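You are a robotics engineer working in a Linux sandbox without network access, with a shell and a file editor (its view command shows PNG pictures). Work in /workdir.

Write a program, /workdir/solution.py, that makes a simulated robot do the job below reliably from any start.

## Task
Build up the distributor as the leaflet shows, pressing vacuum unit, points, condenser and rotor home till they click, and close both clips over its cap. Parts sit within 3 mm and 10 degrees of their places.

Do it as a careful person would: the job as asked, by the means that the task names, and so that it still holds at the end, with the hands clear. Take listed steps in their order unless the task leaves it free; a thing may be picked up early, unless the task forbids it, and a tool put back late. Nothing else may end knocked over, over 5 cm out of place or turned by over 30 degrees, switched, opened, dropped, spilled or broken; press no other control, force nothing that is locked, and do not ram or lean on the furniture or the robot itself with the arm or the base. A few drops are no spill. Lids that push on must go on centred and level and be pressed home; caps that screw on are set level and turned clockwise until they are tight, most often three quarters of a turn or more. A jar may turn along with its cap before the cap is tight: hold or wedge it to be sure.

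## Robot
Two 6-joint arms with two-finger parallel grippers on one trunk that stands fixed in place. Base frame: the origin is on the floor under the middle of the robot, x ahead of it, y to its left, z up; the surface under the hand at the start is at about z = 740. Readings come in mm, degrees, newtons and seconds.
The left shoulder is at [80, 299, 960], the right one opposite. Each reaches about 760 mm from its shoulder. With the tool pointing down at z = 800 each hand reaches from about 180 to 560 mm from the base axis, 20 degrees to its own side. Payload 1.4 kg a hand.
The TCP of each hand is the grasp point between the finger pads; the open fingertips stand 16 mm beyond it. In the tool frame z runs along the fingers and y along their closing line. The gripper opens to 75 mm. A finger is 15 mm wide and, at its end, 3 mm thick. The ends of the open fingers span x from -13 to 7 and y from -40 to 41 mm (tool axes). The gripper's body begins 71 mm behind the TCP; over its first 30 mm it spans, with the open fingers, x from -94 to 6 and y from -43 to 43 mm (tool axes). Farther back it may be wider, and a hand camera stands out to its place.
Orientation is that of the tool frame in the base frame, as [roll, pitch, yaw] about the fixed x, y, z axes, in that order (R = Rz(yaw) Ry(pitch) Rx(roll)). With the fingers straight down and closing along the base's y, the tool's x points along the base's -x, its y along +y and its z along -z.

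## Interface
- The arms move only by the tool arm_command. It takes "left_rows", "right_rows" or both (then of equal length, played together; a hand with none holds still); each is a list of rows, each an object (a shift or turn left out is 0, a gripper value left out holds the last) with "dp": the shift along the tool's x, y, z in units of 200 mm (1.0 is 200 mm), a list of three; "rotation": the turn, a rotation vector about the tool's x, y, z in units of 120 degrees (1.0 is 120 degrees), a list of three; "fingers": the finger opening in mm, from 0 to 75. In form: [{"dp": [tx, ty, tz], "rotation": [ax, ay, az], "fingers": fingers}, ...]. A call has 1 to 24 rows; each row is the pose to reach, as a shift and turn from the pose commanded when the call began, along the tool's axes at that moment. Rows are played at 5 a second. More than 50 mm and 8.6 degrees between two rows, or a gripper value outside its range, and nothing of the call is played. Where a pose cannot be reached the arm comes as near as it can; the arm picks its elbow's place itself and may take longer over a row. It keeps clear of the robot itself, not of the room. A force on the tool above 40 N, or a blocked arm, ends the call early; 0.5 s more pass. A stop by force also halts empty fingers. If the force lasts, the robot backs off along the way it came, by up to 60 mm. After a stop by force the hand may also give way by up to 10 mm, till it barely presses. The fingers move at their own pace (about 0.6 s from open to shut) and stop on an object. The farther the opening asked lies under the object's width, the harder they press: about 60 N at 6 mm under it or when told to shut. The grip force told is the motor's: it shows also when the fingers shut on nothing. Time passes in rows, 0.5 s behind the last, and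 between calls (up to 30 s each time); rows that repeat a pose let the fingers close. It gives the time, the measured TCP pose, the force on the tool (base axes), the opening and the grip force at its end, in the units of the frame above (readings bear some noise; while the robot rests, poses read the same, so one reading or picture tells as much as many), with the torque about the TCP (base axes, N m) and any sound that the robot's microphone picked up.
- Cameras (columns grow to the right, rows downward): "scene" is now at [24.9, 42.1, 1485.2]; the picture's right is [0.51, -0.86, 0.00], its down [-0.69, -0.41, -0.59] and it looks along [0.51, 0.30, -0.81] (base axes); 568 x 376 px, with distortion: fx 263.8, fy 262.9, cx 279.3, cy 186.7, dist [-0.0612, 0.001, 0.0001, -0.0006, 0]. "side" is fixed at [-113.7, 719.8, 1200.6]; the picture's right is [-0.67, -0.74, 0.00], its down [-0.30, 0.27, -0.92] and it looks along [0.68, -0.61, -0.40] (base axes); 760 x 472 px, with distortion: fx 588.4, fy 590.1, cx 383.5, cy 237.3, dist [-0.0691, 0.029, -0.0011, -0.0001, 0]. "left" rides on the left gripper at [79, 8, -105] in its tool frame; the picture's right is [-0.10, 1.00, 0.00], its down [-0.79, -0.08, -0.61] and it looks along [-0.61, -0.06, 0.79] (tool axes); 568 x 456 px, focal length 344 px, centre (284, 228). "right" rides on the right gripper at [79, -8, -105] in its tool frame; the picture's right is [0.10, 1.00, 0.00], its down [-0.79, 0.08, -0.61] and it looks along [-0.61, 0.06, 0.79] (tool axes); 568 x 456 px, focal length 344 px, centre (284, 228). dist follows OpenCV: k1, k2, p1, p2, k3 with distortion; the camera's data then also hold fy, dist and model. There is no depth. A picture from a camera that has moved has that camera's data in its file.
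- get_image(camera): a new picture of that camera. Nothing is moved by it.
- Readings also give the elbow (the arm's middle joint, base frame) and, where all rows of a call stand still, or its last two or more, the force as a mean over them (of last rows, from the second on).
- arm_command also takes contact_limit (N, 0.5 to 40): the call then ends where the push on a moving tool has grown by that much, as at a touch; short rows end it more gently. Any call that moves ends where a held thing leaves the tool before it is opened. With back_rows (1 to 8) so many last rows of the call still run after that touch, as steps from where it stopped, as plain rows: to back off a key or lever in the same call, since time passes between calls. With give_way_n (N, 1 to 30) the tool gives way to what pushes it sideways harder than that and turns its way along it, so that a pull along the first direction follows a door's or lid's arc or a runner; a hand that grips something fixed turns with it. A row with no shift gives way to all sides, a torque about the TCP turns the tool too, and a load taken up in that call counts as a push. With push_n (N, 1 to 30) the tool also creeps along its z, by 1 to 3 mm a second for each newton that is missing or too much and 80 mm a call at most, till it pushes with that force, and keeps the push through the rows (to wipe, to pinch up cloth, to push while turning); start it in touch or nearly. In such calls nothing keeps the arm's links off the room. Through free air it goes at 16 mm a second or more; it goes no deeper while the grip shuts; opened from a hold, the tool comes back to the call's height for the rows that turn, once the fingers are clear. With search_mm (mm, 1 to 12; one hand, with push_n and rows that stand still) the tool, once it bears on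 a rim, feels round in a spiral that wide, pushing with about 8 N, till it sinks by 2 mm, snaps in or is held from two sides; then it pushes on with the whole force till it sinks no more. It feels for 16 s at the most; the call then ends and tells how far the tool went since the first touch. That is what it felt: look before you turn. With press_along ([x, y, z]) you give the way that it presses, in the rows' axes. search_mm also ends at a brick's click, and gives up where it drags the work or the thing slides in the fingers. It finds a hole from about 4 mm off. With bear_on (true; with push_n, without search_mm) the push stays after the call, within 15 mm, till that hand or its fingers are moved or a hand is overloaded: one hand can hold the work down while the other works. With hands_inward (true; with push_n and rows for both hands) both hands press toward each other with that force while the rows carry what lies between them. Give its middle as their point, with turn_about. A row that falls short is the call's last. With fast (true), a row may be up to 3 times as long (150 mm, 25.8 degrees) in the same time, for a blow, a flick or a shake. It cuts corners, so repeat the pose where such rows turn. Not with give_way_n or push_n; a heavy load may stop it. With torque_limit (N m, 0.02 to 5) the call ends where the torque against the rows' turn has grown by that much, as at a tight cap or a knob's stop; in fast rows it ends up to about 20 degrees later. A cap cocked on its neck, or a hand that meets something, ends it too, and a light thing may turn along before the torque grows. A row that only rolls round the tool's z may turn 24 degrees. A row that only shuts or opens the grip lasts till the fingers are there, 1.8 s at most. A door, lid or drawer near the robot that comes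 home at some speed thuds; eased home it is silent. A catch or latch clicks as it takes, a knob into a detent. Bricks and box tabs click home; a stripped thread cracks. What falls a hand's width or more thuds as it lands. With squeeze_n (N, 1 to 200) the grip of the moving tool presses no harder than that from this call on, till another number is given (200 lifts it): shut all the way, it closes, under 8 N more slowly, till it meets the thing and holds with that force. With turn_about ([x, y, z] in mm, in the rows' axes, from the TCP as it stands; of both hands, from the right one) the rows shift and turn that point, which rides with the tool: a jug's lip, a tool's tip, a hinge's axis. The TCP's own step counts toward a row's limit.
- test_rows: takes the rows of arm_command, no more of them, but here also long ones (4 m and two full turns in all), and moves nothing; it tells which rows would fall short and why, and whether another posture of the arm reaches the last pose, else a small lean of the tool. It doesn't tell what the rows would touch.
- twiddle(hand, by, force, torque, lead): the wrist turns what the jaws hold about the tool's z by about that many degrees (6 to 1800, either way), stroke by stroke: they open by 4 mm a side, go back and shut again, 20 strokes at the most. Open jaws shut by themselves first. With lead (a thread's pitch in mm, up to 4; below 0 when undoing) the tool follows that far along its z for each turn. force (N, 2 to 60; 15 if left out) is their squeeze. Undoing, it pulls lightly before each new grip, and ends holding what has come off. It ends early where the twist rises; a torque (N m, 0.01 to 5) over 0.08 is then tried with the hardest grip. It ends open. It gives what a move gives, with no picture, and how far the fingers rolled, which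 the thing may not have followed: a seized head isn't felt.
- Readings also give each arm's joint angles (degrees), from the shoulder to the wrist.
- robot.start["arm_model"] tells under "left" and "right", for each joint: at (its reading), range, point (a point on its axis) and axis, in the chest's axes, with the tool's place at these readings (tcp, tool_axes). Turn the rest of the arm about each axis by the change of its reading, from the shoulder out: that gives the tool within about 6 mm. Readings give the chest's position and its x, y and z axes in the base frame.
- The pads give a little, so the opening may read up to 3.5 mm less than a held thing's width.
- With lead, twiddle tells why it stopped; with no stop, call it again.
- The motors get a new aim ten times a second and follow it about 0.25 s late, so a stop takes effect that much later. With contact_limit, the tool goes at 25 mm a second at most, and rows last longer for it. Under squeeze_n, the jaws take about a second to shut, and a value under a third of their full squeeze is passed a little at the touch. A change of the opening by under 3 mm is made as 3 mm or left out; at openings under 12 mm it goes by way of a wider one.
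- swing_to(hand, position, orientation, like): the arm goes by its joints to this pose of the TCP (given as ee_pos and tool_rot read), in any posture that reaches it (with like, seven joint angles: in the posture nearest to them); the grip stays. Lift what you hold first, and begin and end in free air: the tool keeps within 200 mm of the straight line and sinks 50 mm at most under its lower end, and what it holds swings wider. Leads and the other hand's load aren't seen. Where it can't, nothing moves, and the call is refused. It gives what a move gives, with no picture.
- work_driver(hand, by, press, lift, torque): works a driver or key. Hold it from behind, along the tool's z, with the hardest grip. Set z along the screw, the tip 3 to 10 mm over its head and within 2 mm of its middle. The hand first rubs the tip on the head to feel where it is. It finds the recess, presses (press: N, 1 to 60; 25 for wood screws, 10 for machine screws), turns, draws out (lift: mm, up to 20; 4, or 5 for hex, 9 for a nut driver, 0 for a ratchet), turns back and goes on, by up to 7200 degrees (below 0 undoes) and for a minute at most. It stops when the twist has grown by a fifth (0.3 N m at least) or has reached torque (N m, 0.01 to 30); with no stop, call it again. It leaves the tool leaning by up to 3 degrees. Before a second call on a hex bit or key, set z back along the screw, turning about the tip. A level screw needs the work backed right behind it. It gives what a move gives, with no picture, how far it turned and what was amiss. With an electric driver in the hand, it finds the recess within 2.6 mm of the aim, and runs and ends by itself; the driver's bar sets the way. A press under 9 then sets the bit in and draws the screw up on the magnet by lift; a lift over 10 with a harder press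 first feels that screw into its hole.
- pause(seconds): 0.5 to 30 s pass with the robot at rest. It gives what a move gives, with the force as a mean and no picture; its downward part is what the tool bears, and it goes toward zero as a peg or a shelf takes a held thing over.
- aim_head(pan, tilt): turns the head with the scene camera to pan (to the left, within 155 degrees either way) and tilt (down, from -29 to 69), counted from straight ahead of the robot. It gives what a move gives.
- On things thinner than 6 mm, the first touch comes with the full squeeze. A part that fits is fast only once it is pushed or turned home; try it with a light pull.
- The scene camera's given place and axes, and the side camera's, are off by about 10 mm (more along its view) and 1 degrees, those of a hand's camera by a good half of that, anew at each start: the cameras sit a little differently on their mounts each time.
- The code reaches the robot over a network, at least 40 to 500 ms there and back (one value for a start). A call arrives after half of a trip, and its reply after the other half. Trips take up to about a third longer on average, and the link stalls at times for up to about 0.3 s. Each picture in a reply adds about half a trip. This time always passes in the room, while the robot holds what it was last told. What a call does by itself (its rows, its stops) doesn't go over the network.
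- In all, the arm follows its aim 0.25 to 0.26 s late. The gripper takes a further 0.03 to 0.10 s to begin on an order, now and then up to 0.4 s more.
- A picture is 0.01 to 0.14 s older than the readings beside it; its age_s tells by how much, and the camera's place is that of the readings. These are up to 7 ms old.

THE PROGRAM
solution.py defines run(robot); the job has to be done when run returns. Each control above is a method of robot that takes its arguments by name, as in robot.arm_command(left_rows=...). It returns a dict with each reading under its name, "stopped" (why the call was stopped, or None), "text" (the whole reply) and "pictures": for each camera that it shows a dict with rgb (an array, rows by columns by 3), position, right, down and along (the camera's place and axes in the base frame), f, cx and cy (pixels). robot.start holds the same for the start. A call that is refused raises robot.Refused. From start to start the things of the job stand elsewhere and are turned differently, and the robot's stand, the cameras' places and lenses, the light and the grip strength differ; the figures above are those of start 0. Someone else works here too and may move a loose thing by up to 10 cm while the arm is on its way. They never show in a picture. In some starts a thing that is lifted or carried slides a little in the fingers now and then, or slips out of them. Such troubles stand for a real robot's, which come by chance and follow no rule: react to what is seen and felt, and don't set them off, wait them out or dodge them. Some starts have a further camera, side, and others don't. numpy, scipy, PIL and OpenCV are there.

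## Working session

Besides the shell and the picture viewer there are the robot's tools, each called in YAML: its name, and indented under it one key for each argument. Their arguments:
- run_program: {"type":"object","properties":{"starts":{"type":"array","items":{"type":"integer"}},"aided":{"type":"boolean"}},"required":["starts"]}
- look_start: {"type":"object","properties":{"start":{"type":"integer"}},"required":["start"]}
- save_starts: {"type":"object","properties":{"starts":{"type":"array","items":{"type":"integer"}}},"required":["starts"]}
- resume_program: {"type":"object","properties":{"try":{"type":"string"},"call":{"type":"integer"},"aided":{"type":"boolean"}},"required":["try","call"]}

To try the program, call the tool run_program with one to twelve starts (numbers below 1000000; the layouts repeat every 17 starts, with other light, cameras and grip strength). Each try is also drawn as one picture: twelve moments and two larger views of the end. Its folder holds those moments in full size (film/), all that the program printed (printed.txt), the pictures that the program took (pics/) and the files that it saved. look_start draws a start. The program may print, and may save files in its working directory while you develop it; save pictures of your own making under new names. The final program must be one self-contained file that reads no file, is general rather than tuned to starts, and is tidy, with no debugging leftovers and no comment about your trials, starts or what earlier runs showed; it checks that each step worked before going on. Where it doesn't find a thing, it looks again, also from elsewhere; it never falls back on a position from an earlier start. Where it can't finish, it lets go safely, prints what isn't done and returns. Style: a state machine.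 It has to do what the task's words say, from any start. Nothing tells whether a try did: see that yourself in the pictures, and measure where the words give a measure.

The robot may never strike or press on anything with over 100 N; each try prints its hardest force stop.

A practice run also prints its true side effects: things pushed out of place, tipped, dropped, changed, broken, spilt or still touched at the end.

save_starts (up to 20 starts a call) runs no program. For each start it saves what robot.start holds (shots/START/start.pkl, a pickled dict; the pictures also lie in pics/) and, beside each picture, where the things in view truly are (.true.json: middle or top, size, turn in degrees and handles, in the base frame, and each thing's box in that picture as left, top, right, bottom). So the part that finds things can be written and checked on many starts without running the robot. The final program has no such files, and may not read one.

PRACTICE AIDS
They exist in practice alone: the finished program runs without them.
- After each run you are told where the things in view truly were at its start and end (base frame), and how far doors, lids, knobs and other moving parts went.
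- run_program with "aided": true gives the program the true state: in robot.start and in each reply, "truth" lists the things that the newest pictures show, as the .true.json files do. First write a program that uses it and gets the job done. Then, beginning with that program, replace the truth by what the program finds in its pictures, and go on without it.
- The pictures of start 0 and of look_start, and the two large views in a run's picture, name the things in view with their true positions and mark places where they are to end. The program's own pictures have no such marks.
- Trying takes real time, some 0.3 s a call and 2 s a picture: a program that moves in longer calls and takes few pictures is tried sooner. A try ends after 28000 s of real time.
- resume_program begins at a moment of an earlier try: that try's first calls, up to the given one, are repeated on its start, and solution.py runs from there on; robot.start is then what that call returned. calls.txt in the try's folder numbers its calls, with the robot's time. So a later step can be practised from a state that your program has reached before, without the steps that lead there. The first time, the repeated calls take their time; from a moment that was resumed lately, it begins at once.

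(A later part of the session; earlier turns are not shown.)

```bash
cd /workdir && cat src/e_world.py
```

```text
# ----------------------------------------------------------------------------------------------
# The map: where things are and how the arms err, adjusted to everything seen so far
# ----------------------------------------------------------------------------------------------

VIEW_NOISE = np.array([0.35, 0.35, 0.35, 0.1, 0.1, 0.1])
FIT_NOISE = np.array([0.1, 0.1, 0.1, 0.15, 0.15, 0.15])
MOUNT_SPREAD = np.array([5, 5, 5, 0.6, 0.6, 0.6])
SLIP_SPREAD = np.array([4, 0.7, 4, 4, 12, 6])
SNUG_SPREAD = np.array([0.4, 0.4, 0.2, 0.25, 0.25, 2.5])
ASKEW_SPREAD = np.array([2, 2, 3, 3, 3, 6])
GRID_PACE = 3.0
GRID = np.stack(np.meshgrid(np.arange(150, 850, GRID_PACE), np.arange(-720, 720, GRID_PACE), [TABLE]), axis=-1)[:, :, 0]


def doubt_about(frame, point, spread):
    """The covariance of a frame's step from spreads along and about the base's axes at a point."""
    turn = adjoint(inv(frame) @ pose(at=point)) * spread
    return turn @ turn.T


def resting_doubt(kind, frame, place, turn):
    """The covariance of a thing that lies on the bench somewhere near a frame."""
    height, tilt = (0.2, 0.15) if kind.axis is None else (2, 5)
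    doubt = doubt_about(frame, carry(frame, kind.mesh.middle), [place, place, height, tilt, tilt, turn])
    doubt[5, 5] += {SHAFT: 15, WEIGHT: 4, ROTOR: 4}.get(kind, 0) ** 2
    return doubt


class Thing:
    """A thing at one place. Once it is moved, a new one stands for it."""

    def __init__(self, kind, frame, doubt=None):
        self.kind, self.frame = kind, frame
        self.anchor(np.eye(6) if doubt is None else doubt)

    def anchor(self, doubt):
        self.prior, self.doubt = self.frame, doubt

    @property
    def middle(self):
        return carry(self.frame, self.kind.mesh.middle)

    @property
    def aloft(self):
        return carry(self.frame, self.kind.mesh.points)[:, 2].min() > TABLE + 15


def near_place(kind, place, spread):
    return Thing(kind, place, doubt_about(place, place[:3, 3], spread))


class View:
    """A picture by an arm's camera, and the things that were measured in it."""

    def __init__(self, arm, picture):
        self.arm, self.picture, self.sightings, self.noise = arm, picture, [], np.zeros(6)
        joints = arm.joints
        taken = nominal_joints(arm.side, picture.frame @ inv(nominal_mount(arm.side)))
        self.joints = joints if taken is None or np.abs(taken - joints).max() > 0.5 else (joints + taken + arm.slack) / 2
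        self.hand, self.cover = hand_mesh(arm.opening), None

    @property
    def camera(self):
        return self.arm.tool_at(self.joints) @ self.arm.mount @ step_pose(self.noise)

    def shows(self, points):
        """The pixels of points, and whether they are uncovered and near enough to be made out."""
        seen = carry(inv(self.camera), points)
        pixels = self.picture.project(seen)
        near = (seen[..., 2] > 50) & (np.linalg.norm(seen, axis=-1) < 560)
        return pixels, near & self.picture.holds(pixels) & (sample(self.cover, pixels) == 0)


class World:
    def __init__(self, arms):
        self.arms, self.things, self.marks, self.views = arms, [], [], []
        self.mounts = {arm: [] for arm in arms}
        self.covariance = np.diag(np.tile(ERRORS_SPREAD, 2) ** 2)

    def find(self, kind):
        return [thing for thing in self.things if thing.kind is kind]

    def columns(self, item):
        if item in self.arms:
            return 21 * self.arms.index(item) + np.arange(21)
        return 42 + 6 * self.marks.index(item) + np.arange(6)

    def adjust(self, rounds=1):
        """Improves the arms' errors and the places of the things by least squares."""
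        for _ in range(rounds):
            size = 42 + 6 * len(self.marks)
            normal, pull, solved = np.zeros((size, size)), np.zeros(size), []
            for arm in self.arms:
                columns = self.columns(arm)
                normal[columns, columns] = 1 / ERRORS_SPREAD ** 2
                pull[columns] = (ERRORS_MEAN - arm.errors) / ERRORS_SPREAD ** 2
            for mark in self.marks:
                columns, trust = self.columns(mark), np.linalg.inv(mark.doubt)
                normal[np.ix_(columns, columns)] = trust
                pull[columns] = -trust @ step_between(mark.prior, mark.frame)
            for view in self.views:
                columns, slopes, miss, noise = self.equations(view)
                trust = np.linalg.inv(np.eye(len(miss)) + noise @ noise.T)
                if view is not self.views[-1]:
                    trust /= 1 + miss @ trust @ miss / (6 * len(miss))
                normal[np.ix_(columns, columns)] += slopes.T @ trust @ slopes
                pull[columns] += slopes.T @ trust @ miss
                solved = columns, slopes, miss, noise.T @ trust
            self.covariance = np.linalg.inv(normal)
            step = self.covariance @ pull
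            for arm in self.arms:
                arm.errors = arm.errors + step[self.columns(arm)]
            for mark in self.marks:
                mark.frame = mark.frame @ step_pose(step[self.columns(mark)])
            columns, slopes, miss, gain = solved
            self.views[-1].noise = VIEW_NOISE * (gain @ (miss - slopes @ step[columns]))

    def equations(self, view):
        camera, by_errors = view.arm.camera_slopes(view.joints)
        count = len(view.sightings)
        columns, slopes = [self.columns(view.arm)], np.zeros((6 * count, 21 + 6 * count))
        miss, noise = np.zeros(6 * count), np.zeros((6 * count, 6))
        for index, (mark, seen, beyond, weight) in enumerate(view.sightings):
            rows, expected = slice(6 * index, 6 * index + 6), inv(camera) @ mark.frame
            by_camera = -weight @ adjoint(inv(expected))
            slopes[rows, :21], slopes[rows, 21 + 6 * index:27 + 6 * index] = by_camera @ by_errors, weight
            miss[rows], noise[rows] = weight @ (step_between(expected, seen) + beyond), by_camera * VIEW_NOISE
            columns.append(self.columns(mark))
        return np.concatenate(columns), slopes, miss, noise

    def record(self, view, thing, fit):
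        """Adds what a fit tells to the map."""
        if thing not in self.marks:
            self.marks.append(thing)
        if view not in self.views:
            self.views.append(view)
        grip = np.linalg.inv(np.linalg.inv(fit.grip + 1e-6 * np.eye(6)) + np.diag(FIT_NOISE ** 2))
        if thing.kind is VACUUM:
            grip[3], grip[:, 3] = 0, 0
        values, vectors = np.linalg.eigh(grip)
        view.sightings.append((thing, fit.frame, fit.held_back(), (vectors * np.sqrt(np.maximum(values, 0))).T))
        self.adjust(3 if len(self.views) < 14 else 1)
        if view is self.views[-1]:
            view.arm.tweak = view.arm.mount @ step_pose(view.noise) @ inv(view.arm.mount)

    def slopes_to(self, arm, joints, thing):
        """How the pose that a camera sees of a thing changes with each unknown of the map."""
        camera, by_errors = arm.camera_slopes(joints)
        slopes = np.zeros((6, len(self.covariance)))
        slopes[:, self.columns(arm)] = -adjoint(inv(thing.frame) @ camera) @ by_errors
        if thing in self.marks:
            slopes[:, self.columns(thing)] = np.eye(6)
        return slopes

    def doubt(self, view, thing):
        """The covariance of a thing's pose as the view's camera has it."""
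        slopes = self.slopes_to(view.arm, view.joints, thing)
        noise = adjoint(inv(thing.frame) @ view.camera) * VIEW_NOISE
        return slopes @ self.covariance @ slopes.T + noise @ noise.T + (0 if thing in self.marks else thing.doubt)

    def screens(self, view, kind, frame, leave_out=None):
        """The hand and the things that may cover a thing in the view or stand behind it."""
        back = inv(view.camera)
        line = carry(back @ frame, kind.mesh.middle)
        bodies = [(view.hand, inv(view.arm.mount))]
        if view.arm.load not in (None, leave_out):
            bodies.append((view.arm.load.kind.mesh, inv(view.arm.mount) @ view.arm.load.frame))
        for other in self.things:
            middle = carry(back, other.middle)
            apart = angle_between(line, middle) * DEG
            if other is not leave_out and apart < 1.1 * (kind.mesh.radius / norm(line)
                                                         + other.kind.mesh.radius / norm(middle)):
                bodies.append((other.kind.mesh, back @ other.frame))
        return bodies

    def fit(self, view, thing):
        """A fit of the thing that starts where the view ought to show it, or None if it cannot."""
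        frame = inv(view.camera) @ thing.frame
        middle = carry(frame, thing.kind.mesh.middle)
        margin = 0.6 * thing.kind.mesh.radius * view.picture.focal / max(middle[2], 1)
        if middle[2] < 50 or not view.picture.holds(view.picture.project(middle), -margin):
            return None
        return Fit(view.picture, thing.kind.mesh, frame, 2 * self.doubt(view, thing),
                   self.screens(view, thing.kind, thing.frame, thing))

    def measure(self, view, thing):
        """The fit of a thing that a view shows about where it ought to be, or None."""
        fit = self.fit(view, thing)
        return fit if fit and fit.slide().shown >= 0.12 and fit.settle().plausible else None

    def track(self, view, thing):
        """Measures a known thing in a view and tells whether it was seen there."""
        fit = self.measure(view, thing)
        if fit:
            self.record(view, thing, fit)
        return fit is not None

    def hides(self, view, thing):
        """Whether the view ought to show next to nothing of a thing."""
        fit = self.fit(view, thing)
        return fit is None or Painting(view.picture, fit.mesh, fit.frame, fit.others).shown < 0.25

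    def track_seated(self, view, old, place):
        """Replaces a thing by what a view shows of it, if anything: snug in its place or clearly askew."""
        self.things.remove(old)
        things = [near_place(old.kind, place, spread) for spread in (SNUG_SPREAD, ASKEW_SPREAD)]
        snug, askew = (self.measure(view, thing) for thing in things)
        thing, fit = (things[1], askew) if askew and (not snug or askew.beats(snug)) else (things[0], snug)
        self.things.append(thing if fit else old)
        if fit:
            self.record(view, thing, fit)
        return self.things[-1]

    def track_load(self, view, *guesses):
        """Measures how the load sits in the fingers, or has slipped there, and tells whether it was seen."""
        arm, load = view.arm, view.arm.load
        back, others = inv(arm.mount), self.screens(view, load.kind, arm.tool @ load.frame, load)
        fit = Fit(view.picture, load.kind.mesh, back @ load.prior, load.doubt, others)
        fit.frame = back @ load.frame
        wide, down = doubt_about(load.frame, np.zeros(3), SLIP_SPREAD), unit(-arm.tool[2, :3] * [1, 0, 1])
        if fit.settle().score < 0.75:
            guesses += tuple(shift(*(way * down)) @ load.frame for way in (7, 14, 21) if way < load.kind.mesh.radius / 2)
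        slipped = max((Fit(view.picture, load.kind.mesh, back @ frame, wide, others).slide().settle()
                       for frame in (load.frame, *guesses)), key=lambda other: (other.beats(fit), other.score))
        fit = slipped if slipped.beats(fit) else fit
        if fit.plausible:
            load.frame = arm.mount @ fit.frame
            if fit is slipped:
                load.anchor(load.doubt + wide / 4)
        self.noted(view, fit)
        return fit.plausible

    def noted(self, view, fit):
        pass

    def find_again(self, view, old):
        """Replaces a thing by what a view shows of it at its place or nearby, if anything."""
        if old.aloft and self.track(view, old):
            return old
        kind = old.kind
        self.things.remove(old)
        same = not old.aloft and self.fit(view, Thing(kind, old.frame, resting_doubt(kind, old.frame, 3, 5)))
        same = same and same.slide().settle()
        fits = [self.identify(view, kind, old.middle, kind.rests)]
        if not any(fit and fit.convincing for fit in [same] + fits):
            self.cover(view)
            near = np.linalg.norm(GRID - old.middle, axis=2) < 140
            fits += [self.identify(view, kind, point, kind.rests) for point in self.spots(view, kind, near)]
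        best = max((fit for fit in fits if fit and fit.convincing), key=lambda fit: fit.score, default=None)
        if same and same.plausible and (best is None or same.score > best.score - 0.04):
            best = same
        return best and self.add(view, kind, best)

    def orient(self, view, cap):
        """Replaces the cap by one that is turned as its lugs show, or returns None if they are not clear."""
        frame, supports = inv(view.camera) @ cap.frame, []
        others = [(BARE_CAP, frame)] + self.screens(view, CAP, cap.frame, cap)
        for turn in (0, 60, 120):
            outline = Outline(view.picture, LUGS, frame @ pose(rz(turn)), others, 1.5)
            if len(outline.pixels) < 8:
                return None
            _, trust = match_edges(*edge_peaks(view.picture, outline, 3), np.zeros(len(outline.pixels)), 1)
            supports.append(trust @ outline.length / (outline.length.sum() + 10))
        if max(supports) < max(0.3, np.median(supports) + 0.17):
            return None
        frame = cap.frame @ pose(rz(60 * np.argmax(supports)))
        self.things.remove(cap)
        self.things.append(Thing(CAP, frame, resting_doubt(CAP, frame, 2, 2)))
        return self.things[-1]

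    def measure_mount(self, view):
        """Learns how the camera sits on the hand from where it shows the fingers."""
        arm, found = view.arm, self.mounts[view.arm]
        nominal = nominal_mount(arm.side)
        turn = adjoint(nominal) * MOUNT_SPREAD
        fit = FingerFit(view.picture, view.hand, inv(nominal), turn @ turn.T).slide().settle()
        if fit.support > 0.4:
            found.append(step_between(nominal, inv(fit.frame)))
            arm.mount = nominal @ step_pose(np.median(found, axis=0))

    def cover(self, view):
        """Marks what the hand and the known things take up in a view."""
        back, picture = inv(view.camera), view.picture
        cover = np.zeros(picture.size[::-1], np.uint8)
        for mesh, frame in [(view.hand, inv(view.arm.mount))] + [(t.kind.mesh, back @ t.frame) for t in self.things]:
            corners = carry(frame, mesh.points)[mesh.faces]
            for triangle in np.rint(picture.project(corners[corners[:, :, 2].min(axis=1) > 5])).astype(np.int32):
                cv2.fillConvexPoly(cover, triangle, 1)
        view.cover = cv2.dilate(cover, np.ones((5, 5), np.uint8))

    def place_leaflet(self, views):
        """Finds the leaflet behind the housing by the rim of its paper."""
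        self.things = [thing for thing in self.things if thing.kind is not LEAFLET]
        rim = [((0, y, 0), (0, 0, 1)) for y in np.linspace(-200, 200, 21)]
        rim += [((0, 210 * side, z), (0, -side, 0)) for z in np.linspace(10, 130, 8) for side in (-1, 1)]
        points = np.array([np.add(point, np.multiply(inward, step)) for step in (5, -5) for point, inward in rim])
        signs, housing = np.repeat([1, -1], len(rim)), self.find(HOUSING)[0].frame
        shifts = np.array([(x, y, 0) for x in range(90, 230, 4) for y in range(-100, 101, 5)]) @ housing[:3, :3].T
        frames = [housing @ pose(rz(turn)) for turn in np.arange(-9, 9.1, 1.5)]
        scores = np.zeros((len(frames), len(shifts)))
        for view in views:
            self.cover(view)
            for score, frame in zip(scores, frames):
                pixels, free = view.shows(carry(frame, points @ ry(27).T) + shifts[:, None])
                paper = np.maximum(view.picture.evidence(pixels, PAPER), 0) * free
                score += paper @ signs
        turn, place = np.unravel_index(scores.argmax(), scores.shape)
        self.things.append(Thing(LEAFLET, shift(*shifts[place]) @ frames[turn]))

    @staticmethod
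    def spots(view, kind, region):
        """The points in a region of the grid where the colours hint at a kind of thing, best first."""
        points, size = GRID + carry(kind.rests[0], kind.mesh.middle), kind.mesh.radius / GRID_PACE
        pixels, free = view.shows(points)
        hints = np.maximum(view.picture.evidence(pixels, kind.key), 0) * (free & region)
        hints = cv2.GaussianBlur(hints.astype(np.float32), (0, 0), 0.45 * size)
        peaks = (hints == cv2.dilate(hints, np.ones((2 * int(size) + 1,) * 2, np.uint8))) & (hints > 0.12)
        return points[peaks][np.argsort(-hints[peaks])][:4]

    def identify(self, view, kind, spot, rests):
        """The best fit of a kind of thing that lies at a spot in one of these ways, or None."""
        tries, eye = [], view.camera[:3, 3]
        for rest in rests:
            height = carry(rest, kind.mesh.middle)[2] + TABLE
            x, y, _ = spot + (eye - spot) * (height - spot[2]) / (eye[2] - spot[2])
            for turn in range(0, kind.period if rest[2, 2] > 0.99 else 360, 120 if kind in (PLATE, CAP) else 22):
                frame = pose(rz(turn), (x, y, TABLE)) @ rest
                fit = self.fit(view, Thing(kind, frame, resting_doubt(kind, frame, 0.15 * kind.mesh.radius + 3, 10)))
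                if fit and fit.slide().colour > 0.2 and fit.shown > 0.3:
                    tries.append(fit)
        if kind is HOUSING:
            tries = [fit for fit in tries if (view.camera @ fit.frame)[:2, 0] @ spot[:2] > 0]
        tries = [fit.settle((3, 2, 1.3)) for fit in sorted(tries, key=lambda fit: -fit.colour)[:4]]
        return self.best_turn(kind, max(tries, key=lambda fit: fit.score)) if tries else None

    @staticmethod
    def best_turn(kind, fit):
        """Tries the turns about its axis that make a thing look nearly the same."""
        if fit.support < 0.2:
            return fit
        tries = [fit.turned(turn).settle((2, 1.3)) for turn in range(kind.lookalike, kind.period, kind.lookalike)]
        return max([fit] + tries, key=lambda fit: fit.score).settle((1.1, 0.8))

    def add(self, view, kind, fit):
        """Puts a thing that was found on the bench into the map."""
        frame = kind.lying_near(view.camera @ fit.frame)
        self.things.append(Thing(kind, frame, resting_doubt(kind, frame, 30, 20)))
        self.record(view, self.things[-1], fit)
        return self.things[-1]
```

```bash
cd /workdir && cat src/f_plan.py
```

```text
# ----------------------------------------------------------------------------------------------
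# Planning: room for the hand, routes, viewpoints, grasps and the seats of the parts
# ----------------------------------------------------------------------------------------------

# The hand in the tool's axes: the corners of its fingers, and rounded boxes for its body, motor and camera.
HAND_CORNERS = np.array([[x, side * thick, z] for z, far, thick in zip(FINGER_Z, FINGER_REACH, FINGER_THICK)
                         for x in (far, FINGER_NEAR) for side in (-1, 1)])
CAMERA_MIDDLE, CAMERA_RADIUS = np.array([84, 0, -112]), 25
HAND_LOW = np.array([[[-94, -50, -105]], [[-44, 0, -170]], [[0, -8, -112]]])
HAND_HIGH = np.array([[[12, 50, -66]], [[-44, 0, -105]], [[84, 8, -112]]])
HAND_ROUNDING = np.array([[0], [38], [CAMERA_RADIUS]])
CAMERA_CORNERS = np.array([[x, y, z] for x, z in ((92, -103), (105, -116)) for y in (-25, 25)])
STAND_FRONT, STAND_TOP = 161, 856
FINGERTIP, SHOVE_OPENING, HOVER = np.array([2.5, 0, 16]), 6, 55


def box_gap(points, low, high):
    beyond = np.maximum(np.maximum(low - points, points - high), 0)
    return np.sqrt(np.einsum("...i,...i", beyond, beyond))


def hand_gaps(points, opening):
    """The distances from the hand to points in the tool's axes."""
    x, y, z = points.T
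    beside = np.abs(y) - opening / 2
    finger = np.array([np.maximum(0.74 * (np.interp(z, FINGER_Z, FINGER_REACH) - x), x - FINGER_NEAR),
                       np.maximum(-beside, beside - np.interp(z, FINGER_Z, FINGER_THICK)), np.maximum(z - 16, -71 - z)])
    finger = np.linalg.norm(np.maximum(finger, 0), axis=0) + np.minimum(finger.max(axis=0), 0)
    return np.minimum(finger, (box_gap(points, HAND_LOW, HAND_HIGH) - HAND_ROUNDING).min(axis=0))


def hand_corners(opening):
    return HAND_CORNERS + np.sign(HAND_CORNERS * [0, 1, 0]) * opening / 2


def bench_gap(tool, opening):
    """The height of the hand's lowest point over the bench."""
    lowest = min((hand_corners(opening) @ tool[2, :3]).min(), CAMERA_MIDDLE @ tool[2, :3] - CAMERA_RADIUS)
    return lowest + tool[2, 3] - TABLE


def stand_gap(arm, joints, opening):
    """The room between the hand and the robot's own stand, as the robot reckons it."""
    x, _, z = carry(link_frames(arm.side, joints)[6], np.vstack([hand_corners(opening), CAMERA_CORNERS])).T
    return np.maximum(x - STAND_FRONT, z - STAND_TOP).min()


def things_gap(things, tool, opening, enough=30):
    """The least distance from the hand to some things; more than enough is not told apart."""
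    gap, back = enough, inv(tool)
    for thing, apart in zip(things, hand_gaps(carry(back, np.reshape([t.middle for t in things], (-1, 3))), opening)):
        if apart < thing.kind.mesh.radius + gap:
            gap = min(gap, hand_gaps(carry(back @ thing.frame, thing.kind.cloud), opening).min())
    return gap


def points_gap(things, points, enough):
    gap = enough
    for thing in things:
        local = carry(inv(thing.frame), points)
        local = local[box_gap(local, thing.kind.mesh.low, thing.kind.mesh.high) < gap]
        if len(local):
            gap = min(gap, thing.kind.tree.query(local, distance_upper_bound=gap)[0].min())
    return gap


def arm_gap(things, arm, joints, opening, floor=0):
    """The room that the arm and its load have at these joint angles."""
    frames = arm.true_frames(joints)
    tool, forearm = frames[6], np.linspace(frames[2, :3, 3], frames[3, :3, 3], 6)
    gap = min(bench_gap(tool, opening) - floor, things_gap(things, tool, opening), stand_gap(arm, joints, opening) - 4,
              points_gap(things, np.vstack([forearm, frames[4, :3, 3]]), 80) - 50)
    if arm.load:
        mesh = arm.load.kind.mesh
        points = carry(tool @ arm.load.frame, mesh.cloud(mesh.radius / 5))
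        gap = min(gap, points[:, 2].min() - TABLE - floor, points_gap(things, points, 30))
    return gap


def raised(arm, tool, height):
    """Joint angles that hold the tool so much higher, drawn in as far as the arm's reach demands."""
    inward = unit((arm.foot - tool[:3, 3]) * [1, 1, 0])
    for drawn in np.arange(0, 2.01, 0.125) * height:
        joints = arm.joints_for(shift(*(height * UP + drawn * inward)) @ tool)
        if joint_room(joints) > 1:
            return joints
    return None


def withdrawn(tool, height):
    """The tool drawn back along its fingers by up to 24 mm, and from there upward."""
    return shift(0, 0, max(height - 24, 0)) @ tool @ shift(0, 0, -min(height, 24))


def descent(tool):
    return [withdrawn(tool, height) for height in (0, 11, 24, 38, HOVER)]


def route(things, arm, goal, floor=0, care=1.0):
    """Joint angles that lead clear of everything to the goal: aside if need be, up, across and down."""
    start, opening = arm.joints, arm.opening
    ends = [(joints, arm.tool_at(joints), arm_gap(things, arm, joints, opening, floor)) for joints in (start, goal)]

    def clear(a, b):
        way = step_between(arm.tool_at(a), arm.tool_at(b))
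        for joints in np.linspace(a, b, math.ceil(max(norm(way[:3]) / 15, np.abs(b - a).max() / 5)) + 1)[1:]:
            place = arm.tool_at(joints)[:3, 3]
            needed = min(24, *(min(gap - 2, 5) + 0.15 * max(norm((place - tool[:3, 3]) * [1, 1, 0.3]) - 12, 0)
                               for _, tool, gap in ends))
            if arm_gap(things, arm, joints, opening, floor) < min(needed, care * needed):
                return False
        return True

    cruise = 160 if norm((ends[0][1] - ends[1][1])[:2, 3]) > 60 else 0
    levels = TABLE + np.concatenate([np.arange(cruise, 361, 40), np.arange(cruise - 40, -1, -40)])
    for sidestep in [np.zeros(3)] + [45 * rz(course)[:, 0] for course in range(0, 360, 45)]:
        aside = arm.joints_for(shift(*sidestep) @ ends[0][1]) if sidestep.any() else start
        for level in levels if aside is start or joint_room(aside) > 1 and clear(start, aside) else []:
            corners = [joints if tool[2, 3] > level else raised(arm, arm.tool_at(joints), level - tool[2, 3])
                       for joints, (_, tool, _) in zip((aside, goal), ends)]
            if all(corner is not None for corner in corners):
                path = [aside, *corners, goal]
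                if clear(*corners) and clear(*path[:2]) and clear(*path[2:]):
                    return path[aside is start:]
    return None


def viewpoints(things, arm, point, distance, floor=0):
    """Joint angles from which the arm's camera shows a point clear of the fingers, the best first."""
    found, outward = [], heading(point - arm.foot)
    for turn, tilt in itertools.product(range(-100, 101, 25), (-15, 0, 15, 30, 42)):
        rot = rz(outward + turn) @ ry(-tilt) @ DOWN
        eye = point - distance * rot @ [-sin(19), 0, cos(19)]
        joints = arm.joints_for(pose(rot, eye - rot @ arm.mount[:3, 3]))
        if joint_room(joints) > 4 and arm_gap(things, arm, joints, arm.opening, floor) > 20:
            hidden = points_gap([t for t in things if norm(t.middle - point) > t.kind.mesh.radius],
                                np.linspace(point, eye, 25)[2:], 15) < 15
            found.append((abs(turn) / 100 + abs(tilt - 5) / 30 + 3 * hidden, joints))
    return sorted(found, key=lambda entry: entry[0])


class Grasp:
    """A way to hold a part: the tool's pose in the part's axes. A firm one will do for seating it."""

    def __init__(self, tool, middle, width, play, cost=0.0, firm=True):
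        self.tool, self.middle, self.width, self.play, self.cost, self.firm = tool, middle, width, play, cost, firm
        self.opening, self.square, self.shifted = width + 2 * play, tool, False

    def skewed(self, kind, frame):
        """Rougher grasps of the part at a frame, turned about the vertical and leaning sideways."""
        up, most = frame[2, :3], 0 if kind in ROUND_GRIPS else min(20, 520 / self.width)
        level = unit(np.cross(up, self.tool[:3, 1]))
        for turn, lean in itertools.product({0, -most, most}, range(-28, 29, 7)):
            tool = pose(rotmat(up * turn) @ rotmat(level * lean), self.middle) @ shift(*-self.middle) @ self.tool
            tool = shift(*(up * max(0, 1 - bench_gap(frame @ tool, self.opening)))) @ tool
            x, y, z = carry(inv(tool), kind.cloud).T
            bitten = y[(z < 13.5) & (np.abs(x - FINGERTIP[0]) < 6) & (np.abs(y) < self.opening / 2)]
            if (turn or lean) and len(bitten) and np.ptp(bitten) > self.width * cos(lean) - 1.5:
                grasp = Grasp(tool, self.middle, self.width, self.play, self.cost + abs(turn) / 15 + abs(lean) / 8, False)
                grasp.square = self.tool
                yield grasp


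def grasps(kind, middle, width, turns, tilts, depths, play=6, cost=0.0, firm=True, axes=LEVEL):
    """Grasps that come down on a point, closing along y turned about z and tilted about that line."""
    found = []
    for turn, tilt, depth in itertools.product(turns, tilts, depths):
        tool = pose(axes @ rz(turn) @ ry(tilt) @ DOWN, middle) @ shift(-2, 0, -depth)
        points = carry(inv(tool), kind.cloud)
        beside = points[np.abs(points[:, 1]) > width / 2 + 0.8]
        if hand_gaps(points, width + 2 * play).min() > 0.9 and (kind is not ROTOR or all(hand_gaps(beside, width) > 4)):
            found.append(Grasp(tool, np.array(middle, float), width, play, cost + 0.15 * (depth - depths[0]), firm))
    return found


ROUND, HALVES, QUARTERS = range(0, 360, 15), (0, 180), (90, 270)
ALL_TILTS, SOME_TILTS = range(-180, 180, 9), (0, -10, 10, -20, 20, -30, 30, -40, 40, -48, 48)
ROUND_GRIPS = (PLATE, SHAFT, ROTOR, CAP)
TURN_IN_GRIP = (*ROUND_GRIPS, WEIGHT)
GRASPS = {
    VACUUM: grasps(VACUUM, (-36.8, 0, 0), 45.6, HALVES, range(-72, 73, 6), (4,), play=8),
    PLATE: grasps(PLATE, (0, 0, 13), 23.2, ROUND[::3], SOME_TILTS, (9, 11, 13), play=4)
    + grasps(PLATE, (0, 0, 13), 23.2, [*ROUND[1::3], *ROUND[2::3]], SOME_TILTS, (11, 13), play=4, cost=1, firm=False),
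    POINTS: grasps(POINTS, (0, 0, 12), 28, QUARTERS, ALL_TILTS, (12.5, 14))
    + grasps(POINTS, (-8.5, 0, 9.5), 13.6, HALVES, ALL_TILTS, (11, 13), cost=1, firm=False)
    + grasps(POINTS, (-8.5, 0, 8.4), 17, HALVES, ALL_TILTS, (11, 13, 14.5), cost=1, firm=False, axes=rx(90)),
    CONDENSER: grasps(CONDENSER, (0, 0, 11), 24, QUARTERS, ALL_TILTS, (12.5, 13.5))
    + grasps(CONDENSER, (0, 0, 8.8), 16.4, HALVES, ALL_TILTS, (11, 13), cost=1, firm=False),
    SHAFT: grasps(SHAFT, (0, 0, 88), 11.6, ROUND, range(-60, 61, 10), (7, 10), play=4)
    + grasps(SHAFT, (0, 0, 45), 11.8, ROUND, (85, 100, 115, 130, -85, -100, -115, -130), (10,), cost=1, firm=False)
    + grasps(SHAFT, (0, 0, 88), 11.6, ROUND, (70, -70, 80, -80), (10,), play=4, cost=1, firm=False),
    WEIGHT: sum((grasps(WEIGHT, (22 * cos(a), 22 * sin(a), 5.5), 15.3, (a + 90, a + 270), SOME_TILTS, (12, 13.5), 5,
                        ((a - 42) / 24) ** 2, 15 < a < 75) for a in (10, 25, 40, 55, 70, 82)), [])
    + sum((grasps(WEIGHT, (12.2, 11.8, z), 46, (40, 220), ALL_TILTS, (12, 13.5), 5, 1.5 + abs(z - 4.3) / 4, False)
           for z in (0.3, 4.3, 8.3)), []),
    ROTOR: grasps(ROTOR, (0, 0, 9.5), 24, (0, -10, 10, -20, 20, 180, 170, 190, 160, 200), SOME_TILTS, (9, 12))
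    + sum((grasps(ROTOR, rz(a) @ (9.2, 0, 12), 41.7, (a + 90, a + 270), ALL_TILTS, (10, 13), 6, 1.5 + abs(a) / 10, False)
           for a in (0, -11, 11)), []),
    CAP: grasps(CAP, (0, 0, 89), 17.2, ROUND, SOME_TILTS, (3, 8), play=5),
}


class Seat:
    """Where a part belongs on its base and from which way it comes.

    Three distances from there tell where it meets the mouth, where it is surely inside, and
    where it is let go. A part that is turned in stands in its bore already."""

    def __init__(self, kind, base, frames, mouth, inside, let_go=0.0, way=-UP, clicks=False, turned_in=False,
                 tolerance=(2.2, 7.5)):
        self.kind, self.base, self.frames, self.way, self.tolerance = kind, base, frames, np.array(way, float), tolerance
        self.mouth, self.inside, self.let_go, self.clicks, self.turned_in = mouth, inside, let_go, clicks, turned_in


def turns_at(place, turns):
    return [pose(rz(turn), place) for turn in turns]


SEATS = [
    Seat(VACUUM, HOUSING, [shift(-30.8, 0, 54)], 12.7, 8.5, way=(1, 0, 0), clicks=True),
    Seat(PLATE, HOUSING, [shift(0, 0, 74)], 10, 4),
    Seat(POINTS, PLATE, [shift(0, 25.5, 4)], 4.4, 2.9, clicks=True),
    Seat(CONDENSER, PLATE, turns_at((0, -25.5, 4), HALVES), 4.4, 2.9, clicks=True),
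    Seat(SHAFT, HOUSING, turns_at((0, 0, 39.3), ROUND), 52.7, 43, tolerance=(12, 12)),
    Seat(SHAFT, HOUSING, turns_at((0, 0, 33.6), HALVES), 5.7, 2.8, turned_in=True),
    Seat(WEIGHT, SHAFT, turns_at((0, 0, 72), (90,)), 11.3, 8, let_go=5),
    Seat(WEIGHT, SHAFT, turns_at((0, 0, 72), (270,)), 11.3, 8, let_go=5),
    Seat(ROTOR, SHAFT, turns_at((0, 0, 84.3), (270,)), 9.7, 5, clicks=True),
    Seat(CAP, HOUSING, turns_at((0, 0, 78), HALVES), 6, 4),
]


class Move:
    """A part's way from where it lies: the arm, the grasp, and its seat or a stop on the bench.

    A part that is shoved is not held: the grasp is where the fingertips start behind it."""

    def __init__(self, cost, part, arm, grasp, goal, final=False, shoved=False):
        self.cost, self.part, self.arm, self.grasp, self.goal = cost, part, arm, grasp, goal
        self.final, self.shoved = final, shoved


def cheapest(costs, count):
    return dict(sorted(costs.items(), key=lambda item: item[1])[:count])


class Planner:
    """Finds a grasp that serves both where a part lies and at its seat, or else a stop between."""

    def __init__(self, arms, others, part, seat, base, shunned, least_room):
        self.arms, self.others, self.part, self.seat, self.base = arms, others, part, seat, base
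        self.shunned, self.least_room = shunned, least_room
        self.lying = [thing for thing in others if thing.kind in GRASPS and not thing.aloft]
        self.way = base[:3, :3] @ seat.way
        self.choices = list(itertools.product(arms, GRASPS[part.kind]))

    @staticmethod
    def awkwardness(arm, tool, opening, rise):
        """The cost of a tool pose for an arm that must get there from a rise away."""
        joints = arm.joints_for(tool)
        if joint_room(joints) < 2.5 or joint_room(arm.joints_for(shift(*rise) @ tool)) < 1.5:
            return math.inf
        if tool[0, 3] < 350 and stand_gap(arm, joints, opening) < 12:
            return math.inf
        return ((angle_between(tool[:3, 2], -UP) / 35) ** 2 + max(0, 1 - joint_room(joints) / 15) * 2
                + max(0, 60 - joints[2]) / 25 + max(0, 34 - joints[2]) / 3)

    def reachable(self, frame, choices, low=0.8):
        """The cost of those pairs of an arm and a grasp that get at the part over an empty bench."""
        costs = {}
        for arm, grasp in choices:
            tool = frame @ grasp.tool
            if tool[2, 2] < -0.6 and abs(tool[2, 1]) < 0.5 and bench_gap(tool, grasp.opening) > low:
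                lean = abs(tool[2, 1])
                cost = self.awkwardness(arm, tool, grasp.opening, 20 * UP) + grasp.cost + 5 * lean
                if cost < math.inf and (lean < 0.2 or not grasp.firm):
                    costs[arm, grasp] = cost
        return costs

    def room(self, tools, opening, things=None):
        """The hand's least distance from things at some poses."""
        gap = 10
        for tool in tools:
            if gap > -1:
                gap = things_gap(self.others if things is None else things, tool, opening, gap)
        return gap

    def screened(self, arm, frame, grasp):
        """How much other things keep the camera from seeing a part that the hand comes down on, from 0 to 1."""
        eye = (frame @ grasp.tool @ arm.mount)[:3, 3] + 30 * UP
        return 1 - points_gap(self.others, np.linspace(carry(frame, grasp.middle), eye, 14)[2:], 12) / 12

    def distrust(self, arm, grasp):
        """The cost of being like the grasps that have led to setbacks."""
        return 2 * sum(arm is other and norm(step_between(tool, grasp.tool)[3:]) < 22 for other, tool in self.shunned)

    def level_choices(self, up):
        """The pairs of an arm and a grasp that come from above and close level, given the part's upward way."""
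        return [(arm, grasp) for arm, grasp in self.choices
                if abs(up @ grasp.tool[:3, 1]) < 0.2 and up @ grasp.tool[:3, 2] < -0.6]

    def picks(self, frame=None, rough=True):
        """The cost of each way to pick the part up, with rough ways only where there is no good one."""
        def roomy(choices):
            costs = {}
            for (arm, grasp), cost in cheapest(self.reachable(frame, choices), None).items():
                tools = descent(frame @ grasp.tool) if len(costs) < 200 else None
                room = self.room(tools, grasp.opening) if tools else 0
                if room > self.least_room and self.room(tools[1:], grasp.opening, [part]) > 3:
                    costs[arm, grasp] = (cost + (10 - room) ** 2 / 12 + 4 * self.screened(arm, frame, grasp)
                                         + self.distrust(arm, grasp))
            return costs

        frame = self.part.frame if frame is None else frame
        part, level = Thing(self.part.kind, frame), self.level_choices(frame[2, :3])
        costs = roomy(level)
        if rough and min(costs.values(), default=math.inf) > 5:
            costs.update(roomy((arm, skewed) for arm, grasp in level for skewed in grasp.skewed(part.kind, frame)))
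        return costs

    def blindness(self, arm, tool, goal):
        """The cost of a poor view of the seat from the camera."""
        camera = shift(*(-self.way * self.seat.mouth)) @ tool @ arm.mount
        mouth = goal[:3, 3] - self.way * self.seat.mouth
        _, down, along = carry(inv(camera), mouth)
        steep = angle_between(mouth - camera[:3, 3], -UP)
        return max(0, -down / along - 0.35) * 40 + max(0, steep - 60) / 10 + max(0, 18 - steep) / 4

    def seatings(self, choices, enough=12, least_room=0.3):
        """The cheapest moves by which these pairs of an arm and a grasp seat the part."""
        options, rise = [], -self.way * (self.seat.mouth + 12)
        goals = [self.base @ frame for frame in self.seat.frames]
        if self.seat.turned_in:
            goals = [min(goals, key=lambda goal: norm(step_between(goal, self.part.frame)))]
        for ((arm, grasp), before), goal in itertools.product(choices.items(), goals):
            tool = shift(*(-self.way * self.seat.let_go)) @ goal @ grasp.tool
            if grasp.firm and tool[2, 2] < -0.6 and bench_gap(tool, grasp.opening) > 4:
                cost = before + self.awkwardness(arm, tool, grasp.opening, rise)
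                if cost < math.inf:
                    cost += self.blindness(arm, tool, goal)
                    options.append((Move(cost, self.part, arm, grasp, goal, final=True), tool))
        moves = {}
        for move, tool in sorted(options, key=lambda option: option[0].cost):
            if len(moves) < enough and (move.arm, move.grasp) not in moves:
                tools = [shift(*(share * rise)) @ tool for share in (0, 0.2, 0.45, 0.7, 1, 1.5, 2)]
                room = self.room(tools[:5], move.grasp.width + 2)
                if room > least_room and self.room(tools, move.grasp.opening, self.lying) > 6 + least_room:
                    move.cost += max(0, 4 - room) / 2
                    moves[move.arm, move.grasp] = move
        return moves

    def ways_down(self, now):
        """The turns in which a part that lay so may be let go on the bench, each with the one it comes to rest in."""
        kind = self.part.kind
        if kind is SHAFT:
            now = ry(65) @ rz(heading((-now[2, 0], now[2, 1])))
        yield now, now
        for rest in (rest[:3, :3] for rest in kind.rests if kind.axis is None):
            if abs(rest[2] @ now[2]) < 0.5 and rest[2, 2] > now[2, 2] - 0.5:
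                short = 5 if kind is WEIGHT and rest[2, 2] < 0.5 else 24
                yield rest @ rotmat(unit(np.cross(now[2], rest[2])) * short), rest

    def prospects(self, rest):
        """What remains to be done after each way to pick the part from this turn: seat it, or tip it farther up."""
        choices = self.level_choices(rest[2])
        costs = {choice: move.cost for choice, move in self.seatings(dict.fromkeys(choices, 0), 60).items()}
        for held, then in self.ways_down(rest):
            frame = shift(0, 0, TABLE) @ self.part.kind.resting(held)
            for arm, grasp in choices if then[2, 2] > rest[2, 2] + 0.5 else []:
                tool = frame @ grasp.tool
                if tool[2, 2] < -0.7 and abs(tool[2, 1]) < 0.2 and bench_gap(tool, grasp.opening) > -1:
                    costs.setdefault((arm, grasp), 16 - 8 * then[2, 2])
        return costs

    def relay(self, picks, spots):
        """The move to the stop on the bench from which the seat is best reached, or None."""
        picks, best, kind = cheapest(picks, 50), None, self.part.kind
        for held, rest in self.ways_down(kind.lying_near(self.part.frame)[:3, :3]):
            prospects = self.prospects(rest)
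            for spot, turn in itertools.product(spots, range(0, 360, 30)):
                goal = pose(rz(turn), spot) @ kind.resting(held)
                puts = {choice: cost + picks[choice] for choice, cost in self.reachable(goal, picks, -1).items()}
                if puts and norm(step_between(self.part.frame, goal)) > 25:
                    onward = self.reachable(pose(rz(turn), spot) @ kind.resting(rest), prospects)
                    onward = sorted(cost + prospects[choice] for choice, cost in onward.items())
                    onward = np.mean(onward[:4]) if len(onward) > 1 else 30 + abs(spot[1]) / 100
                    for (arm, grasp), cost in cheapest(puts, 3).items():
                        if ((best is None or cost + onward < best.cost)
                                and self.room(descent(goal @ grasp.tool), grasp.opening) > 9):
                            best = Move(cost + onward, self.part, arm, grasp, goal)
        return best

    def strokes(self, course, length):
        """The moves that shove the part so far along the bench with the fingertips, the cheapest first."""
        part, moves = self.part, []
        points = carry(part.frame, part.kind.cloud)
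        centre, way = points.mean(axis=0) * [1, 1, 0], rz(course)[:, 0]
        along, across, _ = ((points - centre) @ rz(course)).T
        tip = centre + way * (along[np.abs(across) < 9].min() - 14) + (TABLE + 5) * UP
        for swing, lean, roll in itertools.product(range(0, 360, 30), (8, 20, 32, 44), range(0, 360, 30)):
            tool = pose(rz(swing) @ rx(lean) @ rz(roll) @ DOWN, tip) @ shift(*-FINGERTIP)
            tool = shift(0, 0, 2 - bench_gap(tool, SHOVE_OPENING)) @ tool
            for arm in self.arms if carry(tool, FINGERTIP)[2] < TABLE + 6 else []:
                cost = sum(self.awkwardness(arm, shift(*(step * way)) @ tool, SHOVE_OPENING, 10 * UP)
                           for step in (0, length + 8)) / 2
                grasp = Grasp(inv(part.frame) @ tool, part.kind.mesh.middle, SHOVE_OPENING, 0)
                moves.append(Move(cost + self.distrust(arm, grasp), part, arm, grasp,
                                  shift(*((length + 8) * way)) @ part.frame, shoved=True))
        return sorted((move for move in moves if move.cost < math.inf), key=lambda move: move.cost)

    def shove(self):
        """The move that shoves a part which the fingers cannot get round to a better place, or None."""
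        part, places = self.part, []
        points = carry(part.frame, part.kind.cloud)
        for course, length in itertools.product(range(0, 360, 30), (30, 60)):
            way = rz(course)[:, 0] * length
            gaps = [points_gap(self.others, points + share * way, 50) for share in (0, 0.3, 0.6, 1)]
            if min(gaps[1:]) > min(gaps[0], 8):
                picks = self.picks(shift(*way) @ part.frame, rough=False)
                far = min(norm(part.middle + way - arm.foot) for arm in self.arms)
                places.append((np.mean(sorted([*picks.values(), 12, 12, 12, 12])[:4]) - gaps[-1] / 10
                               + max(0, far - 480) / 15 + length / 40, course, length))
        for _, course, length in sorted(places):
            for move in self.strokes(course, length):
                start, end = part.frame @ move.grasp.tool, move.goal @ move.grasp.tool
                if (self.room(descent(start), SHOVE_OPENING, [part]) > 2
                        and self.room([*descent(start), blend(start, end, 0.5), *descent(end)], SHOVE_OPENING) > 4):
                    return move
        return None

    def seat_is_open(self):
        """Whether the part and the hand have room at the seat."""
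        goal, reach = self.base @ self.seat.frames[0], np.linspace(0, self.seat.mouth + 30, 4)
        passage = np.vstack([carry(goal, self.part.kind.cloud) - out * self.way for out in reach])
        return points_gap(self.lying, passage, 6) > 5 and self.seatings(dict.fromkeys(self.choices, 0), 1)

    def plan(self, spots):
        """The best move for the part, or None."""
        if not self.seat_is_open():
            return None
        picks = self.picks()
        move = min(self.seatings(picks).values(), key=lambda move: move.cost, default=None)
        if (move is None or move.cost > 7) and not self.seat.turned_in:
            relay = self.relay(picks, spots)
            if relay and (move is None or relay.cost + 4 < move.cost):
                return relay
        return move
```

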